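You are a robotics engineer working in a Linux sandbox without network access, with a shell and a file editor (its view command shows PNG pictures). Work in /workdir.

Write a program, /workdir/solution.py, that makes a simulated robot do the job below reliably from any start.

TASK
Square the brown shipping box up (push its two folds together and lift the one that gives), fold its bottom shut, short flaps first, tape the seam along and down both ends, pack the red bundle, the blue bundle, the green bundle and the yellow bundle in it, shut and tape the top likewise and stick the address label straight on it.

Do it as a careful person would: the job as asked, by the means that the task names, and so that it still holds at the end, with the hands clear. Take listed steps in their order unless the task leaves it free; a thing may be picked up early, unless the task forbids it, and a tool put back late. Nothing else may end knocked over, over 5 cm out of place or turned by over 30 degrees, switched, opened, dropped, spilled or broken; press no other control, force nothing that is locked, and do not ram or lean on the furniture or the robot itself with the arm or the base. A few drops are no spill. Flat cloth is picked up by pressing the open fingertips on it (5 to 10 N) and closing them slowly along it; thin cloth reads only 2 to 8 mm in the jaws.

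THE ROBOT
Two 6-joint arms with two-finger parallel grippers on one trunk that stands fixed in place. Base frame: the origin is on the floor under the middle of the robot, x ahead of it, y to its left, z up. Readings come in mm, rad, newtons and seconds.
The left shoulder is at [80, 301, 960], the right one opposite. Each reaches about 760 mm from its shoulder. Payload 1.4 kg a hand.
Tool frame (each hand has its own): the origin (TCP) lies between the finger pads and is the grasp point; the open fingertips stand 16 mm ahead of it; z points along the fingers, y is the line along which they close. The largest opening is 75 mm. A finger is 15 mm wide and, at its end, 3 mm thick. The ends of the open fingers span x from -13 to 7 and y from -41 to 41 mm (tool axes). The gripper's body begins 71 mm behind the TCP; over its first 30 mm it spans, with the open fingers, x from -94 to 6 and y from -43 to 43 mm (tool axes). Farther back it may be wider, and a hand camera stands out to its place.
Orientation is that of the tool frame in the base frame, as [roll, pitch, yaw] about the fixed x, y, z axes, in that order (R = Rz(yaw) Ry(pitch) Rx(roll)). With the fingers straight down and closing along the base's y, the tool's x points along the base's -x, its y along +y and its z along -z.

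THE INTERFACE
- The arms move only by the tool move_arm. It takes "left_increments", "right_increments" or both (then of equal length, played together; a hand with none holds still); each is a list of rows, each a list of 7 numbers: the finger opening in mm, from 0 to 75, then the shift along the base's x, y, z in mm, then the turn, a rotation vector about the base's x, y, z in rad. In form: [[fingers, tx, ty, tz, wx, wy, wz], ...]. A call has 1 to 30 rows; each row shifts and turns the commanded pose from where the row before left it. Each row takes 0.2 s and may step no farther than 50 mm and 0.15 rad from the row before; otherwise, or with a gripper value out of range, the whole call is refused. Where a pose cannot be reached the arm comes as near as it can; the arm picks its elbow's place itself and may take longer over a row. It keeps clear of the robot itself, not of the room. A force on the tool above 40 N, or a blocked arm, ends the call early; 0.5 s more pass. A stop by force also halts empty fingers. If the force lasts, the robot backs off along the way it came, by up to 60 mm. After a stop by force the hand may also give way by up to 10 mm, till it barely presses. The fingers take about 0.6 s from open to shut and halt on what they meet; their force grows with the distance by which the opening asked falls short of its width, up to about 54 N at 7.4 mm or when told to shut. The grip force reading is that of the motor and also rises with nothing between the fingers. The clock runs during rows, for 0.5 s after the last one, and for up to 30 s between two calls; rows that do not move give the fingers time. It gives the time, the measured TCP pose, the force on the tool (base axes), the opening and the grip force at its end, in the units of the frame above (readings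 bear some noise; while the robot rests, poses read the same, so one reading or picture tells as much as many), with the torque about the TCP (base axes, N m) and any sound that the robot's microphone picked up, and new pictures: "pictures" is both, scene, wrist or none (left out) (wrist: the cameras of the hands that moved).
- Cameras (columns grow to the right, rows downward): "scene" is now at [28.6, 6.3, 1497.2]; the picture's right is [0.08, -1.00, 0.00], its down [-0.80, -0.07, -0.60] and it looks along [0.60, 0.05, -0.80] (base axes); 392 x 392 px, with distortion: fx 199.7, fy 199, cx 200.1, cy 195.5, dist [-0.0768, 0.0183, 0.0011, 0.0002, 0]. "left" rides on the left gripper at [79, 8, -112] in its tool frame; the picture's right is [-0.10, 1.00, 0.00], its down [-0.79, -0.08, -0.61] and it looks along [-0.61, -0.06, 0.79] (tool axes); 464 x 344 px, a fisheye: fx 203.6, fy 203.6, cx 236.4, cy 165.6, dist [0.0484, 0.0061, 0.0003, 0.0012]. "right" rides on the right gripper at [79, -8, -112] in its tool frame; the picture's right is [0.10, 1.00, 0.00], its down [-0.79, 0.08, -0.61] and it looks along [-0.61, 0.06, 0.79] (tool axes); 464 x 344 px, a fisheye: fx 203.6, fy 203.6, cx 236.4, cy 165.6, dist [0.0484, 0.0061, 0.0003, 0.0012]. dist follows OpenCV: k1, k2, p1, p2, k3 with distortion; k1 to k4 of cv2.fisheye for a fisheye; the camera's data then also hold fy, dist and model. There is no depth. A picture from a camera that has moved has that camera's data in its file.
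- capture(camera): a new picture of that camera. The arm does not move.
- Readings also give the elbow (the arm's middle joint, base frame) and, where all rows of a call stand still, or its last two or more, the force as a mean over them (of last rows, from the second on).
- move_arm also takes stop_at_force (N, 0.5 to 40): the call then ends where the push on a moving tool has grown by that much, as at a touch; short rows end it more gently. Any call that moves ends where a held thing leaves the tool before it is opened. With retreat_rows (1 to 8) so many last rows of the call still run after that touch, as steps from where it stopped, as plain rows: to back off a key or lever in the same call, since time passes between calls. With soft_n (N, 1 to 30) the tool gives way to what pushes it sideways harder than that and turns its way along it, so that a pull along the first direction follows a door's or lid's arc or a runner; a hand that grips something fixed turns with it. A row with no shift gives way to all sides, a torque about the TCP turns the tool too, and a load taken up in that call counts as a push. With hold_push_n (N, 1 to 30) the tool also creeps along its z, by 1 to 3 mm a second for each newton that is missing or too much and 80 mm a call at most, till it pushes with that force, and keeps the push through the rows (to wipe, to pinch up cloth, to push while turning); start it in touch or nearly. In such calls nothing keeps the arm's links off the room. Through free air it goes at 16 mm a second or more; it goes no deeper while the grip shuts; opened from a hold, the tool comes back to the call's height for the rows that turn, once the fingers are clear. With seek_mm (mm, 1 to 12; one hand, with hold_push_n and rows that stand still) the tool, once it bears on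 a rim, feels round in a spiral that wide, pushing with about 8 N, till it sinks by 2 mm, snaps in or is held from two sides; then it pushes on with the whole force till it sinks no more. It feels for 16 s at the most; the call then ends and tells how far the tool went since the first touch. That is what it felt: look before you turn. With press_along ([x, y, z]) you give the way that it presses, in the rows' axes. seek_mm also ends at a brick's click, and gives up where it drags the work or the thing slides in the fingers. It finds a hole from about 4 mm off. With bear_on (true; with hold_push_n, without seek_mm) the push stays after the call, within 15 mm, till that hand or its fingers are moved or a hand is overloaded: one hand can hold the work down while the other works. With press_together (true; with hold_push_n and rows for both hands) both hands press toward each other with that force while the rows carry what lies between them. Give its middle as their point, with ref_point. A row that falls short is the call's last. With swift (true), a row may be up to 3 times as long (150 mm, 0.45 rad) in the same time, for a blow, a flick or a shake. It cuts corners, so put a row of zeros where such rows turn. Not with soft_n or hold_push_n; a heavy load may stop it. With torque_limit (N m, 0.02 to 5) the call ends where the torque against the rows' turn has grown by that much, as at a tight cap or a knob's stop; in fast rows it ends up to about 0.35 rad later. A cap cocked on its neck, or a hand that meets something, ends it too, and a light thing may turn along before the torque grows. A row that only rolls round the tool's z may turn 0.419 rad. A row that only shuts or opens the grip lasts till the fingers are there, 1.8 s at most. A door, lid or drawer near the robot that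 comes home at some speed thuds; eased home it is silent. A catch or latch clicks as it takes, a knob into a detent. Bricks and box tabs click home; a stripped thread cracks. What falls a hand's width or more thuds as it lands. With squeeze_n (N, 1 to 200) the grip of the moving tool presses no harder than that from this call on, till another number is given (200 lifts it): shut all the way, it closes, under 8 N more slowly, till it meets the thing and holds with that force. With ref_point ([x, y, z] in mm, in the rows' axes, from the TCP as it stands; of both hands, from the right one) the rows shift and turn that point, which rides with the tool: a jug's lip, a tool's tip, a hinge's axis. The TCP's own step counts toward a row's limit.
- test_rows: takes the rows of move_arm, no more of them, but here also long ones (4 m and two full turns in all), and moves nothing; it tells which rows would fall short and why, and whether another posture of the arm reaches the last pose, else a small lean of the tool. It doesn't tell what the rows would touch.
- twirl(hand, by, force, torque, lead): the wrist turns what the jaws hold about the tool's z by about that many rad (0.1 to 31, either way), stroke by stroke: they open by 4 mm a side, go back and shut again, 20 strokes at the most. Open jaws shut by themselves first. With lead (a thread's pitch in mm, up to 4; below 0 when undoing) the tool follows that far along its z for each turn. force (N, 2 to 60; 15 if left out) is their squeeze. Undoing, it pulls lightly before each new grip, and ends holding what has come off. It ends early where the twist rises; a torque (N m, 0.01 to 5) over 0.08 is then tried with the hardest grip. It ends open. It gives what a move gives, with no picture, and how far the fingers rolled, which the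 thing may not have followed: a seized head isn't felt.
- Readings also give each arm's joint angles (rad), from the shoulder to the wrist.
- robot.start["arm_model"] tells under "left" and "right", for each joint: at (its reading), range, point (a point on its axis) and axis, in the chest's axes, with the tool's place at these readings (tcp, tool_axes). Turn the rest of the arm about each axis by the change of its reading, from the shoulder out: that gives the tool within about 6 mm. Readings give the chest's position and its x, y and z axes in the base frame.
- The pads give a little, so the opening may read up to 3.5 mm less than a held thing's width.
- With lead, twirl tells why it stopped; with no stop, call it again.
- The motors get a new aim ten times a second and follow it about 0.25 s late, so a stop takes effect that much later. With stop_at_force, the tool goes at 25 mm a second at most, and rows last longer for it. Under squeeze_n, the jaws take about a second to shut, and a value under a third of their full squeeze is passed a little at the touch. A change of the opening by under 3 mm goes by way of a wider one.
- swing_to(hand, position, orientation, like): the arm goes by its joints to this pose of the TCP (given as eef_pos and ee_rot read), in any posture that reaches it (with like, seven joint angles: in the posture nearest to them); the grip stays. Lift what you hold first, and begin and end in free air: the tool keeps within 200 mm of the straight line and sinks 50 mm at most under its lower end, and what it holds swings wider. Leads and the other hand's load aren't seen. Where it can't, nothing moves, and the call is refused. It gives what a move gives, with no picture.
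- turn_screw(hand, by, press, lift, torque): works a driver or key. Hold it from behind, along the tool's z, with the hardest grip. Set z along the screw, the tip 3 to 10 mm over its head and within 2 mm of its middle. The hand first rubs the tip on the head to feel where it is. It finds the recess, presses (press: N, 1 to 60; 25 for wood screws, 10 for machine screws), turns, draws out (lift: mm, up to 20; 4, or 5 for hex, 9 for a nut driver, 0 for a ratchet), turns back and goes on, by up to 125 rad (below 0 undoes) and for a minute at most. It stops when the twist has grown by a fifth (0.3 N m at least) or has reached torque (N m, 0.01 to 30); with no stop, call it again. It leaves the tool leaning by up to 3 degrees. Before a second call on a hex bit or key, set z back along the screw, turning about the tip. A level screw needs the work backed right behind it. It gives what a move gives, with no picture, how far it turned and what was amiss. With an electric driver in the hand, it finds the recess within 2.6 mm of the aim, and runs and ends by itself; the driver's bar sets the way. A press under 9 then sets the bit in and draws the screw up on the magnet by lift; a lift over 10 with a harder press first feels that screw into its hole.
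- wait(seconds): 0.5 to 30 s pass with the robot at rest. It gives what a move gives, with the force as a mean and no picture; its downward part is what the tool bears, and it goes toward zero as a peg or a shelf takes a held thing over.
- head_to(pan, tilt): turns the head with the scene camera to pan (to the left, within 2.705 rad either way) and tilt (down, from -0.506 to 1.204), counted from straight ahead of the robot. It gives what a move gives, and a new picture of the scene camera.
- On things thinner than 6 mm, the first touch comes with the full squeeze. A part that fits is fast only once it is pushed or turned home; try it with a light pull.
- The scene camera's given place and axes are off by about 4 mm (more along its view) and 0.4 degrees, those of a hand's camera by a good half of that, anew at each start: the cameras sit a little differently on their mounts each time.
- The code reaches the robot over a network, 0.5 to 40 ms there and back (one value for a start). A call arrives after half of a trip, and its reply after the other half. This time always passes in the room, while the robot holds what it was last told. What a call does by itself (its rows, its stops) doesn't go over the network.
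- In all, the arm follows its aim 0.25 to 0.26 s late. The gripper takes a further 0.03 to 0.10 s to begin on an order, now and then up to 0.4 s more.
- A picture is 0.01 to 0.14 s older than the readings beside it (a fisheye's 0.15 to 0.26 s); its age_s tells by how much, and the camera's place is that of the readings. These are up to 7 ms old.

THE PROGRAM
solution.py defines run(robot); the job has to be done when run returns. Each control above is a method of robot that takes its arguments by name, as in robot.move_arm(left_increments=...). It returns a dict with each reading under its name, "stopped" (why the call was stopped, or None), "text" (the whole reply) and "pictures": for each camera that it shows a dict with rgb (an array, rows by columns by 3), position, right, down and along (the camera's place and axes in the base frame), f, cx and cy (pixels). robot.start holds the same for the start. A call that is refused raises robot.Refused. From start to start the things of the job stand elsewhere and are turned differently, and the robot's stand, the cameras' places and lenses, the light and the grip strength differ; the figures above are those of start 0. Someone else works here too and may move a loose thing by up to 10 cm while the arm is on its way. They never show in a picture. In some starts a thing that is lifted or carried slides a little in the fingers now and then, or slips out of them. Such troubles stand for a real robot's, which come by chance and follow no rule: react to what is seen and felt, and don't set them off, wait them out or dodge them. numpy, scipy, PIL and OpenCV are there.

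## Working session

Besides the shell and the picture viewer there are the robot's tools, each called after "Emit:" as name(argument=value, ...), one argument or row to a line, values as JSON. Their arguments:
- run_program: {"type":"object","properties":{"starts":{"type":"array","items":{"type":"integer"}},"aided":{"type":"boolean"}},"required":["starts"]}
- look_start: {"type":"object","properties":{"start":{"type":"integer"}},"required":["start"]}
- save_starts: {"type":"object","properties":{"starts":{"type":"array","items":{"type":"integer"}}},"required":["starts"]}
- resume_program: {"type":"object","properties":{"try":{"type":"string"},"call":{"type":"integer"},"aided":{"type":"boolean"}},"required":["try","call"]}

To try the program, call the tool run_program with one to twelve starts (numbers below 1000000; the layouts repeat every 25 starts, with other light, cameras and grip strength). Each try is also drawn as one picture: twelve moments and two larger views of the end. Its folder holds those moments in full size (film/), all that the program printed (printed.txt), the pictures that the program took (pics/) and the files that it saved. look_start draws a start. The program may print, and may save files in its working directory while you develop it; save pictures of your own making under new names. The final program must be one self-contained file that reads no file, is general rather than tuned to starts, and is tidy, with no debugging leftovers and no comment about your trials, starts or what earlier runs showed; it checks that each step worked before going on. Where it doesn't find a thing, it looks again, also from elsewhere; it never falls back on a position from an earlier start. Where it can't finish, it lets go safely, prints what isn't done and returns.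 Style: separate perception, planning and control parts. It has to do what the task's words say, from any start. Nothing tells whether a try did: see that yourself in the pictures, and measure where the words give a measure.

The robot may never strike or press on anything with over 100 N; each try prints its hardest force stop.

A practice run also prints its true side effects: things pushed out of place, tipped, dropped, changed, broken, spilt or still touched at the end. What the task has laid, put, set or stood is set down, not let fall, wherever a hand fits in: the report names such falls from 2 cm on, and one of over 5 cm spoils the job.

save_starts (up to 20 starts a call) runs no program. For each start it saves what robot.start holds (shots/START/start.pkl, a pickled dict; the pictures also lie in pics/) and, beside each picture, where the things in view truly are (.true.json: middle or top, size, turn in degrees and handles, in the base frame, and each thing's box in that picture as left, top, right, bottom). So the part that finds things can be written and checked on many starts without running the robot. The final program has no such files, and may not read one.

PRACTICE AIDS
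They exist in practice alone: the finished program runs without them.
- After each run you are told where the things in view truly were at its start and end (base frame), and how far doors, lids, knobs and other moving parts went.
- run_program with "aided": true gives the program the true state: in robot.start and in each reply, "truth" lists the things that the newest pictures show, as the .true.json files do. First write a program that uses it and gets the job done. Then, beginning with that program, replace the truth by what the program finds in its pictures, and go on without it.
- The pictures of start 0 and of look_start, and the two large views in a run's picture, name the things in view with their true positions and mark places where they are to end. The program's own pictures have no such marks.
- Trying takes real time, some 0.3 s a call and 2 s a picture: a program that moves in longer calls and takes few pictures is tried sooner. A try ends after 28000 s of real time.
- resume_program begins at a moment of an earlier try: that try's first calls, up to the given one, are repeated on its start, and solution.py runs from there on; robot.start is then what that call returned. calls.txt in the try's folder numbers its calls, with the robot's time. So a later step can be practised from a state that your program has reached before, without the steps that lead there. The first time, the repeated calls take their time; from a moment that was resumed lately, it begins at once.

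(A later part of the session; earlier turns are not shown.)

```bash
cd /workdir && cat src/c3_eyes.py
```

```text
# ============================================================================
# Perception: keeping the scene up to date
# ============================================================================
class Eyes:
    """Finds the things in views and notes them in the scene."""
    # where on the table a thing is sought: height of its frame, middle and half size of the region, turns
    REGIONS = {"box": ((260, 0, 0), (400, 520), range(-45, 46, 5)),
               "gun": ((300, -300, 29), (380, 420), range(0, 360, 10)),
               "feeder": ((250, -370, 75), (300, 270), range(-60, 61, 10)),
               **{colour: ((300, 230, 17), (340, 460), range(0, 360, 15)) for colour in BUNDLES}}
    SURE = {"box": 0.7, "gun": 0.45, "feeder": 0.72, **{colour: 0.42 for colour in BUNDLES}}

    def __init__(self, scene):
        self.scene, self.lit_card = scene, None

    def survey(self, view):
        """Find the furniture, in a view that the arms keep out of."""
        self.scene.places.update(table=find_table(view), leaflet=find_leaflet(view))

    def find(self, name, views):
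        """Fit a thing where it is thought to be, else search for it. Gives the sighting, if there is one."""
        scene = self.scene
        parts, others = scene.parts(name), scene.blocks(name, "table")
        middle, half, turns = self.REGIONS[name]
        around, expected = scene.places["table"] @ pose(middle), None
        if scene.knows(name):
            expected = Sighting(views, lambda: parts, scene.frame(name), others)
            if name == "box":
                around, half = scene.frame(name), (380, 380)

        def credible(sighting):
            hidden = expected and expected.shown < 0.6
            strayed = expected and gap(sighting.place, scene.frame(name))[0] > 130
            return sighting.shown > 0.5 and scene.on_table(sighting.place) and not (strayed and hidden)

        sightings = [expected] if expected else []
        confirmed = expected and expected.worth > self.SURE[name] + 0.12 and (
            name == "box" or expected.shown > 0.6 and gap(expected.place, scene.frame(name))[0] < 25)
        if not confirmed:
            guesses = [place for view in views for place in likely_places(view, parts, around, half, turns, others)]
            sightings += filter(credible, (Sighting(views, lambda: parts, guess, others) for guess in guesses))
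        best = max(sightings, key=lambda s: s.worth * (0.5 + 0.5 * s.shown) + 0.08 * (s is expected), default=None)
        if not best or best.worth < self.SURE[name]:
            return None
        scene.put(name, best.place)
        return best

    def brightness(self, view, box):
        """Of the box's top, against the table's."""
        height = max(part.corners()[:, 2].max() for part in box.parts)
        top = apply(box.foot, lattice(range(-60, 61, 10), range(-60, 61, 10), [height]))
        table = apply(self.scene.places["table"], lattice(range(30, 400, 20), range(-600, 600, 20), [0]))
        return np.divide(*(np.median(view.sample(points[None]).mean(-1)) for points in (top, table)))

    def turned(self, view, after, before):
        """Whether the box was turned. Its outlines are alike, but an open end looks dark, and a shut one taped."""
        def fit(box):
            sighting = Sighting([view], lambda: box.parts, box.foot, self.scene.blocks("box", "table"))
            box = box.changed(foot=sighting.place)
            lit = ramp(self.brightness(view, box) / self.lit_card, 0.98, 1.14)
            if box.upright and box.upper == box.SHUT:
                return sighting.worth + 0.2 * ramp(self.tape(view, box).mean(), 0.3, 0.8), box
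            return sighting.worth + 0.06 * (1 - lit if box.upright else lit), box

        worths, boxes = zip(*map(fit, (after, before)))
        best = int(worths[1] > worths[0] + 0.03)
        self.scene.box = boxes[best]
        return not best

    @staticmethod
    def grasp(arm, views):
        """The tool's pose in the frame of what it holds, which may have slid between the pads."""
        pads = pose(R=rx(90))
        parts = [part.at(inv(pads)) for part in arm.held]
        sighting = Sighting(views, lambda: parts, arm.pose @ pads)
        return arm.grasp @ pads @ inv(sighting.place) @ arm.pose if sighting.worth > 0.4 else arm.grasp

    def packed(self, name, view, guess=None):
        """Whether a bundle's band shows in the box. If so, the bundle's place there is noted."""
        foot, layer = self.scene.box.foot, len(self.scene.packed) // 2
        patch = Patch(view, foot @ pose(EZ * (42 + 34 * layer)), (115, 80), 2.0)
        band = np.argwhere(cv2.erode(np.uint8(patch.evidence(name) > 0), np.ones((3, 3))))[:, ::-1]
        if len(band) * patch.pitch ** 2 < 350:
            return False
        if guess is None:
            guess = patch.frame @ pose((*(patch.corner + patch.pitch * np.median(band, axis=0)), -17))
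        self.scene.packed[name] = inv(foot) @ Sighting([view], lambda: PARTS[name], guess).place
        return True

    @staticmethod
    def tape(view, box):
        """Where tape shows over the seam: at points from the lid's far end on, and last on the near wall."""
        seam = np.vstack([lattice(np.arange(110, -111, -10), [0], [0]), lattice([-box.LENGTH / 2], [0], (-14, -24, -34))])
        points = apply(box.foot @ box.lid, seam[:, None] + np.outer((-6, 6, -65, -50, 50, 65), EY))
        red, green, _ = np.moveaxis(view.sample(points, view.balanced), -1, 0) + 1
        redder = (red / green)[:, :2].min(1) / np.median((red / green)[:, 2:], axis=1)
        return np.r_[redder[:-3] > 1.12, redder[-3:].mean() > 1.035]        # seen at a slant, it looks pale

    def label_taken(self, views):
        """Whether the feeder's top shows dark where the label lay."""
        points = apply(self.scene.frame("feeder"), lattice(range(-10, 51, 10), range(-25, 26, 10), [0]))[None]
        return sum(np.sum(np.sign(view.sample(points).mean(-1) - 0.85 * np.median(view.rgb[view.clear > 0]))
                          * view.sample(points, view.clear)) for view in views) <= 0

    @staticmethod
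    def label(views, guess):
        """The label's frame, if it shows near the guess."""
        sighting = Sighting(views, lambda: [LABEL], guess)
        return sighting.place if sighting.worth > 0.5 else None

    def shear(self, views, guesses):
        """Fit the box with the angle between its walls left open, from the best of some guessed boxes."""
        def fit(box):
            return Sighting(views, lambda a: box.changed(shear=a).parts, box.foot, others, [box.shear], [4])

        others = self.scene.blocks("box", "table")
        best = max(map(fit, guesses), key=lambda s: s.worth)
        self.scene.box = guesses[0].changed(foot=best.place, shear=best.unknowns[0])
        return self.scene.box.shear
```

```bash
cd /workdir && cat show.py seen.py jb.py; python3 show.py 063_start51 2 2 414 415
```

```text
# usage: show.py [run] [cols] [scale] [call numbers...]  -> tmp/a.png, montage of tagged pictures
exec(open('/workdir/dev.py').read())
a=sys.argv[1:]+['']*3; L=load(a[0] if a[0] not in('','-') else None); sel=[int(x) for x in a[3:] if x]; ims=[]
for r in L:
    if (r['n'] in sel) if sel else 'tag' in r:
        for c,p in r['pictures'].items():
            if c=='scene':
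                v=View(p); u=v.project(vec(450,0,850)); k=p['f']*.58
                im=cv2.warpAffine(p['rgb'],np.float32([[k/232,0,u[0]-k],[0,k/232,u[1]-k*172/232]]),(464,344),flags=cv2.INTER_CUBIC|cv2.WARP_INVERSE_MAP)
            else: im=p['rgb'][::-1,::-1].copy()
            cv2.putText(im,f"{r['n']} {r.get('tag','')}",(4,14),0,.5,(255,255,0)); ims.append(im)
save('a',grid(ims,int(a[1] or 3)),float(a[2] or 1))
# head for scripts: views(run, test) yields (record, job, view, truth) for logged scene pictures
import sys; sys.path.insert(0,'/workdir')
from fake import *
def views(run,test=lambda r,st:True):
    L=load(run); job=Job(Fake())
    for p,r in zip(L,L[1:]):
        if 'scene' in r['pictures'] and p.get('state'):
            st=rich(pickle.loads(p['state']))
            if st['scene'].get('box') is None or not test(r,st): continue
            for a in job.arms: a.__dict__.update(st[a.name])
            job.scene.__dict__.update(st['scene']); job.__dict__.update(st['job']); job.eyes.__dict__.update(st.get('eyes',{}))
            v=View(r['pictures']['scene']); v.pose=v.nominal@st['head']
            for a in job.arms: v.hide(*a.outline(a.q))
            yield r,job,v,truths([r])
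def true_foot(T):
    for a,b in(('box','back wall'),('left wall','right wall')):
        if a in T and b in T and 'box' in T: return pose((vec(*T[a]['centre'])+T[b]['centre'])/2,rz(T['box']['yaw']))
import sys; sys.argv=['x']; __name__='x'
exec(open('/workdir/fake.py').read())
def jobat(run,call):
    f=Fake(); job=Job(f); f.rig=job.rig; restore(job,run,call); return job
def why(sc,n=3,k=-1):
    opts=FAILED[k]; rank=sorted(((min(min(s.reach(),s.room()) for s in sw),n) for n,(_,_,sw) in enumerate(opts[:300])),reverse=True)
    for v,n in rank[:n]:
        m,s=min(enumerate(opts[n][2]),key=lambda s:min(s[1].reach(),s[1].room())); print(f'    {s.arm.name} opt{n} sweep{m} {v:.0f} '+culprit(s,sc))
```

View /workdir/tmp/a.png

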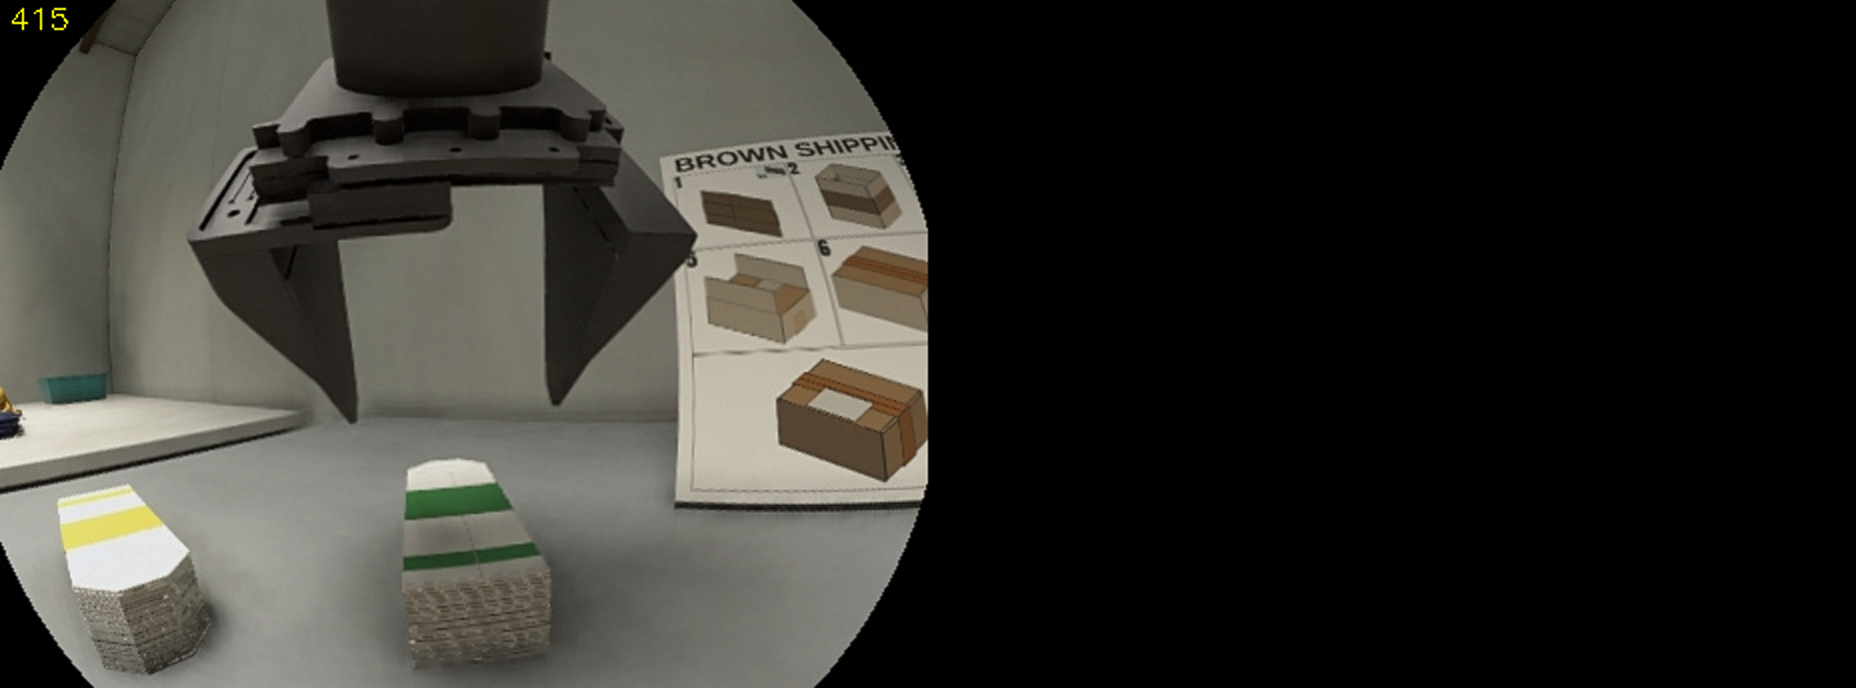

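```bash
cd /workdir && cat src/c0_view.py src/c1_match.py
```

```text
# ============================================================================
# Perception: pictures and colours
# ============================================================================
COLOURS = {"brown": (33, 0.03, 0.27), "orange": (30, 0.25, 0.5), "red": (3, 0.05, 0.55), "yellow": (53, 0.05, 0.45),
           "green": (122, 0.03, 0.3), "blue": (-143, 0.03, 0.4)}    # hue; saturation from none to all of it


def ramp(value, none, full):
    return np.clip((value - none) / (full - none), 0, 1)


def lookup(image, pixels):
    return cv2.remap(image, pixels.astype(np.float32), None, cv2.INTER_LINEAR)


def chroma(rgb):
    """Hue and saturation, as a complex number."""
    r, g, b = np.moveaxis(rgb, -1, 0)
    return (2 * r - g - b + 1.732j * (g - b)) / (r + g + b + 12)


def likeness(rgb, colour, level=1.0):
    """How much (0 to 1) each pixel shows of a colour. Level is the brightness of the surroundings."""
    tint = chroma(rgb)
    if colour in COLOURS:
        hue, none, full = COLOURS[colour]
        tint = tint * np.exp(-1j * rad(hue))
        share = ramp(tint.real, none, full) * ramp(np.abs(tint.imag) - 0.15 * tint.real, 0.08, 0.03)
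    else:
        limits = (1.05, 1.4) if colour == "white" else (0.95, 0.65)
        share = ramp(rgb.mean(-1) / level, *limits) * ramp(np.abs(tint), 0.3, 0.15)
    return share.astype(np.float32)


class View:
    """One picture with its lens and its camera's pose."""

    def __init__(self, picture, camera="scene"):
        self.camera, self.q = camera, None
        self.rgb = np.asarray(picture["rgb"], np.uint8)
        U, _, Vt = np.linalg.svd(np.column_stack([picture[k] for k in ("right", "down", "along")]))
        self.pose = self.nominal = pose(picture["position"], U @ Vt)
        self.focal = vec(picture["f"], picture.get("fy", picture["f"]))
        self.centre = vec(picture["cx"], picture["cy"])
        self.fisheye = picture.get("model") == "fisheye"
        self.dist = np.r_[picture.get("dist", []), np.zeros(5)][:5]
        self.clear = np.zeros(self.rgb.shape[:2], np.uint8)     # where the robot doesn't hide the room
        cv2.circle(self.clear, tuple(self.centre.astype(int)), 228 if self.fisheye else 1000, 1, -1)

    def _bend(self, xy):
        k1, k2, p1, p2, k3 = self.dist
        x, y = xy[..., 0], xy[..., 1]
        r2 = np.minimum(x * x + y * y, 4.0)
        g = 1 + r2 * (k1 + r2 * (k2 + r2 * k3))
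        return np.stack([x * g + 2 * p1 * x * y + p2 * (r2 + 2 * x * x),
                         y * g + p1 * (r2 + 2 * y * y) + 2 * p2 * x * y], -1)

    def _fish(self, a):
        k, a2 = self.dist, a * a
        return a * (1 + a2 * (k[0] + a2 * (k[1] + a2 * (k[2] + a2 * k[3]))))

    def project(self, points, camera=None):
        c = apply(inv(self.pose if camera is None else camera), points)
        if self.fisheye:
            r = np.maximum(np.hypot(c[..., 0], c[..., 1]), 1e-9)
            xy = c[..., :2] * (self._fish(np.arctan2(r, c[..., 2])) / r)[..., None]
        else:
            xy = self._bend(c[..., :2] / np.maximum(c[..., 2:], 1.0))
        return xy * self.focal + self.centre

    def sample(self, points, image=None):
        """The picture's values at a grid of points in space."""
        return lookup(self.rgb if image is None else image, self.project(points))

    def hide(self, middles, radii, margin=9.0):
        """Blank out what balls in space cover."""
        local = apply(inv(self.pose), middles)
        far = np.linalg.norm(local, axis=1)
        seen = (far > radii + 50) & (local[:, 2] > 0.3 * far)
        sizes = (radii + margin) * self.focal[0] / (far if self.fisheye else np.maximum(local[:, 2], 1) * 0.85)
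        for pixel, size in zip(self.project(middles[seen]).round().astype(int), sizes[seen]):
            cv2.circle(self.clear, tuple(pixel), int(size), 0, -1)
        self.clear = cv2.morphologyEx(self.clear, cv2.MORPH_OPEN, np.ones((7, 7)))

    @cached_property
    def balanced(self):
        """The picture without its colour cast."""
        rgb = self.rgb.astype(np.float32)
        pixels = rgb[(rgb.max(-1) < 245) & (rgb.min(-1) > 55)][::7]
        tint = chroma(pixels)
        grey = np.abs(tint) <= np.percentile(np.abs(tint), 30)
        for _ in range(4):
            grey = np.abs(tint - tint[grey].mean()) <= max(0.06, np.percentile(np.abs(tint - tint[grey].mean()), 10))
        cast = pixels[grey].mean(0) * np.float32([0.98, 1.0, 1.025])
        return rgb * (cast.mean() / cast)


class Patch:
    """A view redrawn on the x-y plane of a frame."""

    def __init__(self, view, frame, half_size, pitch, hidden_by=()):
        self.frame, self.pitch = frame, pitch
        self.corner, self.eye = -np.array(half_size, float), apply(inv(frame), view.pose[:3, 3])
        x, y = np.meshgrid(*(np.arange(-h, h, pitch) for h in half_size))
        pixels = view.project(apply(frame, np.dstack([x, y, 0 * x])))
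        self.rgb, self.clear = lookup(view.balanced, pixels), lookup(view.clear, pixels)
        for block in hidden_by:
            self.paint(self.clear, block.corners(), 0)
        self.level = np.median(self.rgb[self.clear > 0].mean(-1)) + 1 if self.clear.any() else 1.0

    def paint(self, canvas, corners, value):
        """Draw the outline of a convex body, as far as it lies ahead of the camera."""
        rays = apply(inv(self.frame), corners) - self.eye
        depth = -rays[:, 2:] - 25
        if depth.min() < 0:
            ahead = depth[:, 0] > 0
            a, b, da, db = rays[ahead, None], rays[~ahead], depth[ahead, None], depth[~ahead]
            rays = np.vstack([rays[ahead], *(a + (b - a) * da / (da - db))])
        if len(rays):
            pixels = (self.eye[:2] - rays[:, :2] * self.eye[2] / rays[:, 2:] - self.corner) / self.pitch
            cv2.fillConvexPoly(canvas, cv2.convexHull(np.round(pixels * 16).astype(np.int32)), value, shift=4)

    def evidence(self, colour):
        """For (over 0) or against this colour; 0 where the view is hidden. White in shadow looks like the table."""
        against, favour = (-0.15, 0.4) if colour == "white" else (-1, 1)
        return (against + (favour - against) * likeness(self.rgb, colour, self.level)) * self.clear


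# ============================================================================
# Perception: finding things by their coloured outlines
# ============================================================================
def climb(merit, start, steps, rounds=5):
    """Pattern search for the values with the highest merit."""
    best = np.array(start, float)
    top = merit(best)
    moves = np.diag(np.array(steps, float))
    moves = [*moves, *(a + s * b for i, a in enumerate(moves) for b in moves[:i] for s in (1, -1))]
    for scale in 0.5 ** np.arange(rounds):
        for _ in range(12):
            before = top
            for move, sign in product(moves, (1, -1)):
                trial = best + sign * scale * move
                value = merit(trial)
                if value > top:
                    best, top = trial, value
            if top == before:
                break
    return best


class Overlay:
    """Lays coloured parts over a patch and tells how well they fit."""

    def __init__(self, patch, parts):
        self.patch = patch
        self.colours = sorted({p.colour for p in parts if p.colour})
        self.evidence = [patch.evidence(c) for c in self.colours]

    def masks(self, parts, place):
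        canvas = np.zeros_like(self.patch.clear)
        for part in parts:
            if part.colour:
                self.patch.paint(canvas, apply(place, part.corners()), 1 + self.colours.index(part.colour))
        return [canvas == 1 + k for k in range(len(self.colours))]

    def merit(self, parts, place):
        return sum(e[m].sum() for e, m in zip(self.evidence, self.masks(parts, place)))

    def tally(self, parts, place):
        """Pixel counts: of the thing, of it in view, of the right colour there, and of that colour just around it."""
        masks = self.masks(parts, place)
        whole = np.any(masks, axis=0)
        size = 2 * int(0.07 * math.sqrt(whole.sum())) + 3
        around = (cv2.dilate(whole.astype(np.uint8), np.ones((size, size))) > 0) & ~whole
        return (whole.sum(), self.patch.clear[whole].sum(), sum((e[m] > 0).sum() for e, m in zip(self.evidence, masks)),
                sum((e[around] > 0).sum() for e, c in zip(self.evidence, self.colours) if c != "dark"))


class Sighting:
    """A thing fitted into views, starting from a guess. Shape gives its parts for any further unknowns."""

    def __init__(self, views, shape, guess, hidden_by=(), unknowns=(), steps=()):
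        parts = shape(*unknowns)
        corners = np.vstack([p.corners() for p in parts if p.colour])
        middle, radius = (corners.max(0) + corners.min(0)) / 2, np.linalg.norm(np.ptp(corners, axis=0)) / 2
        centre, half = apply(guess, middle), 1.25 * radius + 40
        overlays = [Overlay(Patch(v, pose(centre, aim(v.pose[:3, 3] - centre, EX + 0.01 * EY)), (half, half), half / 110,
                                  hidden_by), parts) for v in views]
        start, steps = vec(0, 0, 0, *unknowns), vec(8, 8, deg(8 / radius), *steps)

        def guessed(v):
            return shape(*v[3:]), guess @ pose(middle + (v[0], v[1], 0), rz(v[2])) @ pose(-middle)

        def merit(v):
            thing = guessed(v)
            return sum(o.merit(*thing) for o in overlays) - 3 * np.abs((v - start) / steps).sum()

        best = climb(merit, start, steps)
        parts, self.place = guessed(best)
        self.unknowns = best[3:]
        whole, clear, inside, spilt = np.array([o.tally(parts, self.place) for o in overlays], float).T
        self.shown = (clear / np.maximum(whole, 1)).max()
        self.worth = ramp(self.shown, 0.05, 0.35) * inside.sum() / max((clear + spilt).sum(), 1)     # 1 is perfect


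def likely_places(view, parts, guess, half_size, turns, hidden_by=(), count=4):
    """The places, within half_size of a guess, at which the parts best cover their colours."""
    frame = pose(guess[:3, 3])
    overlay = Overlay(Patch(view, frame, half_size, 4.0, hidden_by), parts)
    found = []
    for turn in turns:
        place = nudged(guess, 0, 0, turn)
        masks = overlay.masks(parts, place)
        x, y, w, h = cv2.boundingRect(np.any(masks, axis=0).astype(np.uint8))
        merit = sum(cv2.matchTemplate(e, m[y:y + h, x:x + w].astype(np.float32), cv2.TM_CCORR) / max(m.sum(), 1)
                    for e, m in zip(overlay.evidence, masks))
        _, top, _, (u, v) = cv2.minMaxLoc(merit)
        found.append((top, nudged(place, 4.0 * (u - x), 4.0 * (v - y), 0)))
    places = []
    for _, place in sorted(found, key=lambda f: -f[0]):
        if all(np.greater(gap(place, better), (70, 0.4)).any() for better in places):
            places.append(place)
    return places[:count]


def along(segments, count):
    """Points spread over segments, and the segments' directions there."""
    segments = np.asarray(segments, float)
    s = np.linspace(0.04, 0.96, count)[:, None]
    points = segments[:, :1] * (1 - s) + segments[:, 1:] * s
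    return points.reshape(-1, 3), np.repeat([unit(b - a) for a, b in segments], count, axis=0)


def edge_pixels(view, points, directions, camera=None):
    """Where edge points show, and the picture's direction toward the edge's left (seen from above or the front)."""
    pixels = view.project(points, camera)
    tangent = view.project(points + directions, camera) - pixels
    return pixels, tangent[..., ::-1] * (1, -1) / (np.linalg.norm(tangent, axis=-1, keepdims=True) + 1e-9)


def contrast(view, points, directions, blur):
    """By what share the picture is brighter on the left of each edge point than on its right."""
    shade = cv2.GaussianBlur(np.log(view.balanced.mean(-1) + 20), (0, 0), blur)
    pixels, left = edge_pixels(view, points, directions)
    a, b = pixels + 1.3 * blur * left, pixels - 1.3 * blur * left
    return (lookup(shade, a) - lookup(shade, b)) * lookup(view.clear, a) * lookup(view.clear, b)


LEAFLET_EDGES = along([LEAFLET.corners()[list(ends)] for ends in ((2, 0), (0, 1), (1, 3), (3, 2))], 16)


def find_leaflet(view):
    """The foot of the instruction card that leans behind the box."""
    points, directions = LEAFLET_EDGES
    feet = lattice(np.arange(540, 920, 5), np.arange(-300, 350, 5), [TABLE])
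    turns = range(-20, 21, 2)
    merit = np.array([np.clip(contrast(view, points @ rz(t).T + feet[:, None], directions @ rz(t).T, 1.0), -0.15, 0.15)
                      .mean(1) for t in turns])
    turn, foot = np.unravel_index(merit.argmax(), merit.shape)
    return pose(feet[foot], rz(turns[turn]))


def find_table(view):
    """The middle of the table's front edge: the farthest long line across, and between its two side edges."""
    def strength(segments, places):
        points, directions = along(segments, 50)
        rows = np.array([apply(T, points) for T in places]), np.array([directions @ T[:3, :3].T for T in places])
        return np.minimum(np.abs(contrast(view, *rows, 0.7)), 0.1).mean(1) / 0.1

    places = [pose((x, 0, TABLE), rz(turn)) for x in range(160, 420, 3) for turn in np.arange(-14, 14.1, 0.5)]
    front = strength([((0, -520, 0), (0, 520, 0))], places)
    farthest = max(T[0, 3] for T, s in zip(places, front) if s > 0.75 * front.max())
    edge = max(zip(places, front), key=lambda f: f[1] * (f[0][0, 3] > farthest - 7))[0]
    places = [edge @ pose(EY * y) for y in range(-220, 221, 4)]
    return places[strength([((20, y, 0), (700, y, 0)) for y in (-650, 650)], places).argmax()]
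```

```bash
cd /workdir && cat src/f_control.py; sed -n 1,200p src/b_things.py
```

```text
# ============================================================================
# Control
# ============================================================================
class Arm:
    """One arm: its calibrated kinematics, its readings and what it was last told."""
    FLEX = np.radians([0, 0.055, 0.02, 0.45, 0, 0])      # unsensed bending, rad per N m
    PLAY = np.radians([0, 0, 0, 0, 0.3, 0.45])           # play that a load takes up
    LAG = vec(5, 7, 10, 10, 11, 10) / 1000               # how far friction lets a joint trail,
    LOAD_LAG = vec(1.5, 1.5, 1.5, 6, 6, 6) / 1000        # and by how much more for each N m
    DROOP = vec(0, 2, 5, 0, 0, 0) / 1000
    STIFFNESS = vec(80, 80, 80, 10, 10, 10)              # N m per rad

    def __init__(self, name, model, reply):
        self.name = name
        self.side = 1 if name == "left" else -1
        self.chain = Chain(model, np.array(reply["chest position"]))
        self.offsets, self.shift, self.mount = np.zeros(6), np.zeros(3), np.eye(4)
        self.carry(None)
        self.push_point = TIP
        self.trim = np.zeros(6)
        self.read(reply)
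        self.grip = min(self.width, OPEN)
        self.rebase()

    def read(self, reply):
        n = self.name
        self.q = np.array(reply[n + "_joint angles"])[Chain.USED]
        self.reported = pose(reply[n + "_eef_pos"], Rotation.from_euler("xyz", reply[n + "_ee_rot"]).as_matrix())
        self.force = np.array(reply.get(n + "_mean force", reply[n + "_ft_force"]))
        self.width = reply[n + "_grip_width"]

    def carry(self, thing, grasp=None, load=None):
        """Note what the hand holds: its name, the tool's pose in its frame, and its middle and weight."""
        self.thing, self.grasp = thing, grasp
        self.held = [part.at(inv(grasp)) for part in PARTS[thing]] if thing else []
        self.load = load and (apply(inv(grasp), load[0]), load[1])

    @property
    def idle(self):
        return not (self.thing or self.push.any())

    @property
    def burdened(self):
        return bool(self.load) and self.load[1] > 2

    def rebase(self):
        """Take the arm's aim to be where it now stands."""
        self.aimed, self.trend = self.q.copy(), np.zeros(6)
        self.push = self.pushing = EASE     # force to exert, in base axes, and how far it has been built up
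        self.told = self.chain.forward(self.q)[0]

    def torques(self, q, own=True):
        T, points, axes = self.chain.forward(q)
        weights = [((T @ (*self.load[0], 1))[..., :3], self.load[1], 6)] if self.load else []
        if own:
            weights += [((T @ (-40, 0, -110, 1))[..., :3], 8.8, 6), (points[..., 4, :], 3.9, 4),
                        (points[..., 3, :], 5.9, 3), (points[..., 2, :], 12.8, 2)]
        torque = np.zeros(np.shape(q))
        for place, newtons, joints in weights:
            lever = (place[..., None, :] - points) / 1000
            torque += newtons * (lever[..., 0] * axes[..., 1] - lever[..., 1] * axes[..., 0]) * (np.arange(6) < joints)
        return torque

    def sag(self, q):
        torque = self.torques(q)
        return self.FLEX * torque + self.PLAY * np.tanh(torque / 0.1)

    def yielding(self, q, arrived):
        """How far beyond q the motors have to aim in order to get there, or to stay once friction helps."""
        T, points, axes = self.chain.forward(q)
        pushing = np.cross(axes, apply(T, self.push_point) - points) @ self.pushing / 1000
        bearing_up = pushing - self.torques(q, own=False)
        trend = -0.6 * np.tanh(bearing_up / 0.2) if arrived else self.trend
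        friction = (self.LAG + self.LOAD_LAG * np.abs(pushing - self.torques(q))) * trend
        return self.trim - self.DROOP + friction + bearing_up / self.STIFFNESS

    def pose_at(self, q):
        return pose(self.shift) @ self.chain.forward(q + self.offsets + self.sag(q))[0]

    @property
    def pose(self):
        return self.pose_at(self.q)

    @property
    def goal(self):
        return self.pose_at(self.aimed)

    def solve(self, T, rough=False):
        """Joint readings that put the true tool at T; out of range if there are none."""
        q = self.chain.inverse(pose(-self.shift) @ T) - self.offsets
        return q if rough else q - self.sag(q)

    def nearest(self, T):
        return self.chain.within(self.solve(T), 0.08)

    def outline(self, track, width=None, held=None):
        """Middles and radii of balls that outline the arm, the hand and what it holds, for each posture."""
        T, points, axes = self.chain.forward(track + self.offsets + self.sag(track))
        local = np.vstack([hand_outline(round(self.width if width is None else width)),
                           *(p.filling() for p in (self.held if held is None else held))])
        middles = np.concatenate([limb_outline(points, axes, self.chain.sense), apply(T, local)], -2)
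        return middles + self.shift, np.r_[LIMB_RADII, np.zeros(len(local))]

    def row(self, q, push=None, arrived=False):
        """The next row of a move, so that the joints come to rest at q."""
        if push is not None:
            self.push = push
        self.trend = np.clip(self.trend + (q - self.aimed) / 0.006, -1, 1)
        self.trim = self.trim * math.exp(-np.abs(q - self.aimed).max() / 0.5)
        self.aimed = q
        change = self.push - self.pushing
        self.pushing = self.pushing + change * min(1, 3.0 / max(np.linalg.norm(change), 0.1))
        ahead = self.chain.within(q + self.yielding(q, arrived), 0.015)
        T, before = self.chain.forward(ahead)[0], self.told
        far, turn = gap(before, T)
        self.told = T = blend(before, T, min(1, 49 / max(far, 1), 0.147 / max(turn, 0.01)))
        return [float(v) for v in (self.grip, *(T[:3, 3] - before[:3, 3]), *rotvec(T[:3, :3] @ before[:3, :3].T))]


class Rig:
    """Both arms and the cameras, in true (calibrated) coordinates."""

    def __init__(self, robot, scene):
        self.robot, self.scene = robot, scene
        self.arms = {h: Arm(h, robot.start["arm_model"][h], robot.start) for h in HANDS}
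        self.left, self.right = self.arms["left"], self.arms["right"]
        self.head_mount = np.eye(4)
        self.reply, self.heard, self.adrift, self.rested = robot.start, "", set(), True

    def note(self, reply):
        self.heard += str(reply.get("heard") or "")
        if "left_eef_pos" in reply:
            self.reply = reply
            for arm in self.arms.values():
                arm.read(reply)
        return reply

    def adopt(self, calibration):
        self.head_mount = calibration.error(calibration.result("scene"))
        for name, arm in self.arms.items():
            arm.offsets, arm.shift, mount = np.split(calibration.result(name), (6, 9))
            arm.mount = calibration.error(mount)

    def turn_head(self, pan):
        self.note(self.robot.head_to(pan=pan, tilt=0.99))
        self.wait(0.5)

    def view(self, camera, show_held=False):
        if camera != "scene" and not self.rested:       # its pictures come late, and would show the arm still swinging
            self.wait(0.5)
        view = View(self.note(self.robot.capture(camera=camera))["pictures"][camera], camera)
        if camera == "scene":
            view.pose = view.nominal @ self.head_mount
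        else:
            arm = self.arms[camera]
            view.q, view.nominal = arm.q + arm.sag(arm.q), inv(arm.reported) @ view.pose
            view.pose = arm.pose @ view.nominal @ arm.mount
        for arm in self.arms.values():
            view.hide(*arm.outline(arm.q, held=() if show_held else None))
        return view

    def play(self, tracks, rest=0, **options):
        """Run tracks ({arm: [(joints, push), ...]}) together."""
        count = max(len(t) for t in tracks.values()) + rest
        for first in range(0, count, 28):
            part = {a: [t[min(i, len(t) - 1)] for i in range(first, min(first + 28, count))] for a, t in tracks.items()}
            stopped, aims = self.send(part, **options)
            if stopped and "blocked;" in stopped and any(a.burdened for a in self.arms.values()):
                stopped, _ = self.send({arm: [end] * 6 for arm, end in aims.items()})   # its sag may pass for a block
            if stopped:
                raise Trouble(f"the robot stopped a move ({stopped})")

    def send(self, tracks, **options):
        """One call. Tells why it was stopped, if it was, and where the arms were to end."""
        rows = {arm: [arm.row(*stop) for stop in track] for arm, track in tracks.items()}
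        if any(arm.burdened for arm in tracks):
            for arm in tracks:
                rows[arm] += [arm.row(arm.aimed), arm.row(arm.aimed, arrived=arm.burdened)]
        aims = {arm: (arm.aimed, arm.push) for arm in self.arms.values()}
        reply = self.note(self.robot.move_arm(**{a.name + "_increments": r for a, r in rows.items()}, **options))
        self.rested = False
        stopped = reply["stopped"] or ("out of reach" if "hand out of reach" in reply["text"] else None)
        if stopped:
            self.adrift = set(self.arms.values())
            for arm in self.adrift:
                if f"({arm.name} hand): the held thing left" in stopped:
                    arm.carry(None)
                arm.rebase()
        return stopped, aims

    def anchor(self):
        """Rows count from the robot's commanded pose, which a stop leaves uncertain: set it outright."""
        for arm in sorted(self.adrift, key=lambda a: a.side):
            with suppress(self.robot.Refused):
                turn = Rotation.from_matrix(arm.told[:3, :3]).as_euler("xyz")
                reply = self.robot.swing_to(hand=arm.name, position=arm.told[:3, 3].tolist(), orientation=turn.tolist(),
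                                            like=list(self.reply[arm.name + "_joint angles"]))
                if not self.note(reply)["stopped"]:
                    self.adrift.remove(arm)

    def move(self, paths, step=30.0, **options):
        """Straight lines through {arm: stop or stops}, by step mm a row. A stop is a pose or (pose, push)."""
        stops = {a: [(a.goal, a.push)] for a in paths}
        for arm, path in paths.items():
            for stop in path if isinstance(path, list) else [path]:
                stops[arm].append(stop if isinstance(stop, tuple) else (stop, stops[arm][-1][1]))
        tracks = {a: [] for a in paths}
        for k in range(1, max(len(p) for p in stops.values())):
            legs = {a: (*p[min(k - 1, len(p) - 1)], *p[min(k, len(p) - 1)]) for a, p in stops.items()}
            far, turn, harder = np.max([(*gap(A, B), np.linalg.norm(b - a)) for A, a, B, b in legs.values()], axis=0)
            count = max(1, math.ceil(max(far / step, turn / min(0.12, step / 200), harder / 3)))
            for arm, (A, push_a, B, push_b) in legs.items():
                for s in np.arange(1, count + 1) / count:
                    q = arm.solve(blend(A, B, s))
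                    if arm.chain.slack(q) < -0.1:
                        raise Trouble(f"the {arm.name} arm can't reach {B[:3, 3].round()}")
                    tracks[arm].append((arm.chain.within(q), (1 - s) * push_a + s * push_b))
        self.play(tracks, **options)

    def withdraw(self, arm, *shifts):
        """Stop pushing, and go through places shifted from here, or as near to them as the joints allow."""
        way = [arm.pose_at(arm.nearest(shifted(arm.goal, shift))) for shift in shifts]
        self.move({arm: [(arm.goal, EASE), *way]}, 20)

    def travel(self, goals, without=()):
        """Go to tool poses ({arm: pose}) by a way that touches nothing."""
        self.anchor()
        ends = {arm: arm.solve(T) for arm, T in goals.items() if np.greater(gap(arm.goal, T), (1, 0.01)).any()}
        for arm, q in ends.items():
            if arm.chain.slack(q) < -0.05:
                raise NoRoom(f"the {arm.name} arm can't reach {goals[arm][:3, 3].round()}")
        for stage in routes((self.left, self.right), ends, self.scene.blocks(*without)):
            self.play({arm: list(zip(track[1:])) for arm, track in stage.items()}, rest=1)

    def jaws(self, widths, rows=3, **options):
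        for arm, width in widths.items():
            arm.grip = float(width)
        self.play({a: [(a.aimed,)] * rows for a in widths}, **options)

    def press(self, pushes, rest=1):
        """Change the pushes ({arm: force}) on the spot."""
        self.move({arm: (arm.goal, push) for arm, push in pushes.items()}, rest=rest)

    def wait(self, seconds):
        self.note(self.robot.wait(seconds=seconds))
        self.rested = True

    def settle(self, *arms, within=2.0, rounds=2):
        """In free air: take out what the arms still lie off their goals."""
        for _ in range(rounds):
            off = [a for a in arms if max(np.multiply(gap(a.pose, a.goal), (1, 120))) > within]
            if not off:
                return
            for arm in off:
                arm.trim = arm.trim + 0.8 * (arm.aimed - arm.q)
            self.play({a: [(a.aimed,)] for a in off})


# ============================================================================
# Shapes of the things (mm)
# ============================================================================
TABLE = 740.0
BUNDLES = ("red", "blue", "green", "yellow")
NAMES = {"box": "box", "gun": "tape gun", "feeder": "label feeder", **{c: c + " bundle" for c in BUNDLES}}
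HANDS = ("left", "right")
OPEN, SHUT = 75.0, 0.0              # of the jaws
EASE = np.zeros(3)                  # no push
DOWN = aim(-EZ, -EX)                # tool axes with the fingers straight down
TIP = vec(0, 0, 16)                 # between the fingertips, in the tool frame
NAIL = vec(6, 0, 16)                # the fingertips' edge on the camera side
KNUCKLE = vec(-13, 0, 16)           # and on the other side
RIGHT_NAIL = NAIL - EY * OPEN / 2
GRIPPING = 34                       # degrees; fingertips that lean farther than this on a surface slide over it
ROLLER = vec(235, -30, 0)           # in the tape gun's frame: origin in the handle, x toward the head


class Block:
    """A cuboid part of a thing."""
    UNIT = lattice((-1, 1), (-1, 1), (-1, 1))

    def __init__(self, place, size, colour=None):
        self.place = pose(place) if len(place) == 3 else place
        self.half, self.colour = np.asarray(size, float) / 2, colour

    def at(self, frame):
        return type(self)(frame @ self.place, 2 * self.half, self.colour)

    def corners(self):
        return apply(self.place, self.UNIT * self.half)

    def filling(self, spacing=18):
        points = apply(self.place, lattice(*(np.linspace(-h, h, 2 + int(2 * h / spacing)) for h in self.half)))
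        return np.vstack([self.corners(), points[self.distance(points) < 0.1]])

    def excess(self, local):
        return np.abs(local) - self.half

    def distance(self, points):
        d = self.excess(apply(inv(self.place), points))
        return np.sqrt((np.maximum(d, 0) ** 2).sum(-1)) + np.minimum(d.max(-1), 0)


class Drum(Block):
    """A round part, with its axis along z."""
    UNIT = np.array([(math.cos(a), math.sin(a), z) for a in np.arange(20) * np.pi / 10 for z in (-1, 1)])

    def excess(self, local):
        return np.stack([np.hypot(local[..., 0], local[..., 1]), np.abs(local[..., 2])], -1) - self.half[1:]


def bundle_parts(colour):
    return [Block((0, 0, 0), (135, 45, 34)), *(Block((0, y, 0), (38, 0, 34), colour) for y in (-22.5, 22.5)),
            Block((-9, 0, 17), (117, 43, 0), "white"), Drum((45, 0, 17), (44, 44, 0), "white"),
            Block((0, 0, 17), (38, 45, 0), colour), Block((-57, 0, 17), (7, 40, 0), colour)]


LABEL = Block((0, 0, 0), (114, 76, 0), "white")
LEAFLET = Block(pose(R=ry(29)) @ pose((0, 0, 151.5)), (0, 422, 303))
PARTS = {
    "table": [Block((360, 0, -25), (720, 1300, 50))],
    "leaflet": [LEAFLET],
    "feeder": [Block((27, 0, -38), (118, 120, 74), "dark"), LABEL, Block((-45, 0, -38), (20, 72, 74))],
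    "label": [Block((5, 0, -12), (104, 76, 28))],       # as it droops from the jaws
    "gun": [Block((135, -20, -27), (230, 25, 4)), Block((225, -15, 0), (25, 40, 54)), Drum(ROLLER, (24, 24, 54)),
            Drum((129, 27, 0), (110, 110, 48), "orange"), Drum((129, 27, 25), (76, 76, 2), "blue"),
            Block((0, 0, 0), (122, 22, 32), "blue")],
    **{colour: bundle_parts(colour) for colour in BUNDLES},
}
BODY = [Block((40, 0, 760), (250, 870, 200)), Drum((-45, 0, 1200), (70, 70, 700))]


class Carton:
    """The box, in the frame of its foot on the table. Its middle has x along the seam, z toward the upper flaps."""
    LENGTH, WIDTH, HEIGHT, FLAP, CARD = 248.0, 178.0, 102.0, 86.0, 4.0
    OPEN, AJAR, SHUT = (0, 0, 0, 0), (88, 88, 51, 51), (90, 90, 90, 90)   # flaps at +x, -x, +y, -y
    HINGES = [pose(R=rz(turn)) @ pose((out, 0, up))
              for turn, out, up in ((0, 122, 47), (180, 122, 47), (90, 87, 51), (-90, 87, 51))]
    LYING = ry(-90) @ rz(-90)       # on a long wall, with the z end toward the robot
    FLAT = 2.0                      # the angle between the walls at a fold, before squaring

    def __init__(self, foot, stance=np.eye(3), shear=90.0, upper=OPEN, lower=OPEN):
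        self.foot, self.stance, self.shear, self.upper, self.lower = foot, stance, shear, upper, lower
        panels = [p.at(pose(R=stance)) for p in self.panels()]
        height = -min(p.corners()[:, 2].min() for p in panels)
        self.parts = [p.at(pose(EZ * height)) for p in panels]
        self.middle = pose(EZ * height, stance)
        self.lid = self.middle @ pose(EZ * (self.HEIGHT + self.CARD) / 2)      # the middle of the shut upper face
        self.yaw, self.upright = bearing(foot[:3, 0]), abs(stance[2, 2]) > 0.9

    def changed(self, **changes):
        fields = {k: getattr(self, k) for k in ("foot", "stance", "shear", "upper", "lower")}
        return Carton(**{**fields, **changes})

    def bent(self, k, angle):
        return self.changed(upper=(*self.upper[:k], angle, *self.upper[k + 1:]))

    def panels(self):
        lean = rz(self.shear - 90)
        for k, hinge in enumerate(self.HINGES):
            out = hinge[:3, 0]
            inside = pose(120 * out, lean @ hinge[:3, :3]) if k < 2 else pose(lean @ out * 85, hinge[:3, :3])
            wall, span = inside @ pose(EX * self.CARD / 2), (174 if k < 2 else 244)
            yield Block(wall, (self.CARD, span, 2 * hinge[2, 3]), "brown")
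            for end, angle in ((np.eye(3), self.upper[k]), (rx(180), self.lower[k])):
                flap = wall @ pose(R=end) @ pose(EZ * hinge[2, 3], ry(-angle)) @ pose(EZ * self.FLAP / 2)
                yield Block(flap, (self.CARD, span - 8, self.FLAP), "brown")

    def raised(self, shear):
        """The lying box at another shear, with the wall that it lies on where it is."""
        slide = 85 * (math.cos(rad(self.shear)) - math.cos(rad(shear)))
        return self.changed(foot=self.foot @ pose(EY * slide), shear=shear)

    def settled(self):
        """The same box; if it stands on an end, described from the end that is up."""
        if not self.upright:
            return self
        foot = self.foot @ pose(R=rz(wrap(bearing(self.stance[:, 0]) + 45, 180) - 45))
        ends = (self.shear, self.upper, self.lower) if self.stance[2, 2] > 0 else (180 - self.shear, self.lower, self.upper)
        return Carton(foot, np.eye(3), *ends)

    def flap(self, k, angle):
        """The frame of upper flap k when folded in by angle: z from its hinge to its rim, x outward."""
        return self.middle @ self.HINGES[k] @ pose(R=ry(-angle))


FLAT_BOX = Carton(pose(), Carton.LYING, Carton.FLAT)


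class Scene:
    """Where the things were last seen or put."""

    def __init__(self):
        self.places = {"table": pose((200, 0, TABLE + 85))}     # till it is seen: the table with all that is on it
        self.box, self.packed = None, {}                        # packed things lie in the frame of the box's foot

    def knows(self, name):
        return self.box is not None if name == "box" else name in self.places or name in self.packed

    def frame(self, name):
        if name in self.packed:
            return self.box.foot @ self.packed[name]
        return self.box.foot if name == "box" else self.places[name]

    def parts(self, name):
        return (self.box or FLAT_BOX).parts if name == "box" else PARTS[name]

    def put(self, name, place):
        if name == "box":
            self.box = (self.box or FLAT_BOX).changed(foot=place)
        else:
            self.places[name] = place

    def on_table(self, place):
        return self.only("table")[0].distance(vec(*place[:2, 3], TABLE)) < 90

    def only(self, *names):
        return [p.at(self.frame(name)) for name in names if self.knows(name) for p in self.parts(name)]

    def blocks(self, *without):
        return self.only(*(name for name in (*self.places, "box") if name not in without))


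@lru_cache(64)
def hand_outline(width):
    """Points on the fingers, the gripper's body and the camera, in the tool frame."""
    parts = []
    for s in np.linspace(0, 1, 8):
        across = vec(width / 2, width / 2 + 3 + 27 * s)
        parts.append(lattice(np.linspace(-13 - 77 * s, 6, 2 + int(6 * s)), np.r_[across, -across], [16 - 71 * s]))
    parts.append(lattice(np.linspace(-94, 6, 7), np.linspace(-45, 45, 6), [-71, -101]))
    turn = np.linspace(0, 2 * np.pi, 10, endpoint=False)
    parts += [np.c_[34 * np.cos(turn) - 44, 34 * np.sin(turn), np.full(10, z)] for z in (-118, -135)]
    parts.append(lattice([73, 97], [-14, 0, 14], [-103, -127]))
    parts.append(lattice(np.arange(10, 70, 12), [-5, 5], [-118]))
    return np.vstack(parts)


LIMB_RADII = np.r_[np.full(6, 45.0), np.full(6, 38.0), 42, 42, 36]


def limb_outline(points, axes, sense):
    """Middles of balls that fill the upper arm (the first six), the forearm and the wrist."""
    s = np.linspace(0, 1, 6, endpoint=False)[:, None]
    shoulder, elbow, knuckle, wrist = (points[..., k:k + 1, :] for k in (1, 2, 3, 4))
    motor = wrist - 45 * sense * axes[..., 4:5, :]
    return np.concatenate([shoulder + s * (elbow - shoulder), elbow + s * (knuckle - elbow), knuckle, wrist, motor], -2)
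```

```bash
cd /workdir && cat trace.py; python3 trace.py 063_start77 38 66 | cut -c1-220
```

```text
# trace.py RUN A B : hand poses, errors and forces per call
exec(open('/workdir/dev.py').read())
L=pickle.load(open(rundir(sys.argv[1])+'/log.pkl','rb')); A=arms(); I=lambda v:'('+' '.join('%.0f'%x for x in v)+')'
for r in L:
    if int(sys.argv[2])<=r['n']<=int(sys.argv[3]) and r['call'] in('move_arm','wait') and r.get('state'):
        st=pickle.loads(r['state']); o=[]
        for a in A:
            if a.name+'_increments' in r['kw'] or r['call']=='wait' or os.environ.get('BOTH'):
                a.__dict__.update({k:v for k,v in st[a.name].items() if k!='held'}); a.read(r)
                o.append(f"{a.name[0]}{I(a.pose[:3,3])} e{I((a.pose-a.goal)[:3,3])} r{I(rotvec(a.pose[:3,:3]@a.goal[:3,:3].T)*57.3)} P{I(a.pushing)} F{I(a.force)} w{a.width:.0f}"+(f' q{I(np.degrees(a.q))}' if len(sys.argv)>4 else ''))
        print(r['n'],f"t{r['time']:.0f}",*o,r.get('heard') or '')
39 t59 r(370 -297 835) e(-2 3 -4) r(0 0 0) P(0 0 0) F(-0 -0 1) w55 
40 t60 r(370 -300 835) e(-2 0 -4) r(0 0 -0) P(0 0 0) F(-1 1 0) w55 
41 t61 r(370 -301 835) e(-2 -1 -4) r(0 0 -0) P(0 0 0) F(-1 0 -1) w55 
42 t62 r(381 -301 768) e(1 -1 3) r(-0 -0 -0) P(0 0 0) F(-0 1 2) w55 
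43 t63 r(381 -301 766) e(2 -1 1) r(-0 -0 -0) P(0 0 0) F(-0 1 2) w55 
44 t65 r(380 -301 765) e(2 -1 1) r(-0 -0 -0) P(0 0 0) F(-0 0 3) w22 
45 t67 r(383 -302 846) e(11 -2 7) r(-0 -3 0) P(0 0 0) F(1 0 -1) w22 
46 t71 r(446 -345 935) e(0 0 0) r(0 0 0) P(0 0 0) F(-1 1 -0) w22 
47 t73 l(200 562 1001) e(0 0 0) r(0 0 0) P(0 0 0) F(-0 0 0) w75 r(452 -345 938) e(0 0 0) r(0 0 0) P(0 0 0) F(-0 0 3) w22 
48 t75 l(200 562 1001) e(-0 0 0) r(0 0 0) P(0 0 0) F(-1 -1 -1) w75 r(453 -343 940) e(1 2 2) r(0 -0 0) P(0 0 0) F(1 1 -1) w22 
49 t76 l(200 562 1001) e(-0 0 -0) r(0 0 0) P(0 0 0) F(-1 -1 0) w75 r(443 -341 991) e(-9 4 -7) r(1 2 1) P(0 0 0) F(1 0 -2) w22 
52 t92 r(423 -346 944) e(0 0 0) r(0 0 0) P(0 0 0) F(-2 1 4) w22 
53 t93 l(201 563 1001) e(0 0 0) r(0 0 0) P(0 0 0) F(-1 0 1) w75 r(422 -346 945) e(0 0 0) r(0 0 0) P(0 0 0) F(-1 0 3) w22 
56 t108 r(422 -347 943) e(0 0 0) r(0 0 0) P(0 0 0) F(-1 -1 4) w22 
57 t110 l(201 562 1001) e(0 0 0) r(0 0 0) P(0 0 0) F(0 1 -0) w75 r(423 -347 944) e(0 0 0) r(0 0 0) P(0 0 0) F(-1 0 4) w22 
60 t124 r(423 -348 944) e(0 0 0) r(0 0 0) P(0 0 0) F(-1 0 4) w22 
61 t125 l(201 562 1001) e(0 0 0) r(0 0 0) P(0 0 0) F(1 0 0) w75 r(424 -347 944) e(0 0 0) r(0 0 0) P(0 0 0) F(-1 1 5) w22 
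64 t128 l(201 562 1000) e(1 2 0) r(0 -0 -0) P(0 0 0) F(0 3 2) w75 
66 t131 r(202 -565 1002) e(2 -5 2) r(-2 -1 -0) P(0 0 0) F(1 0 -3) w22 
```

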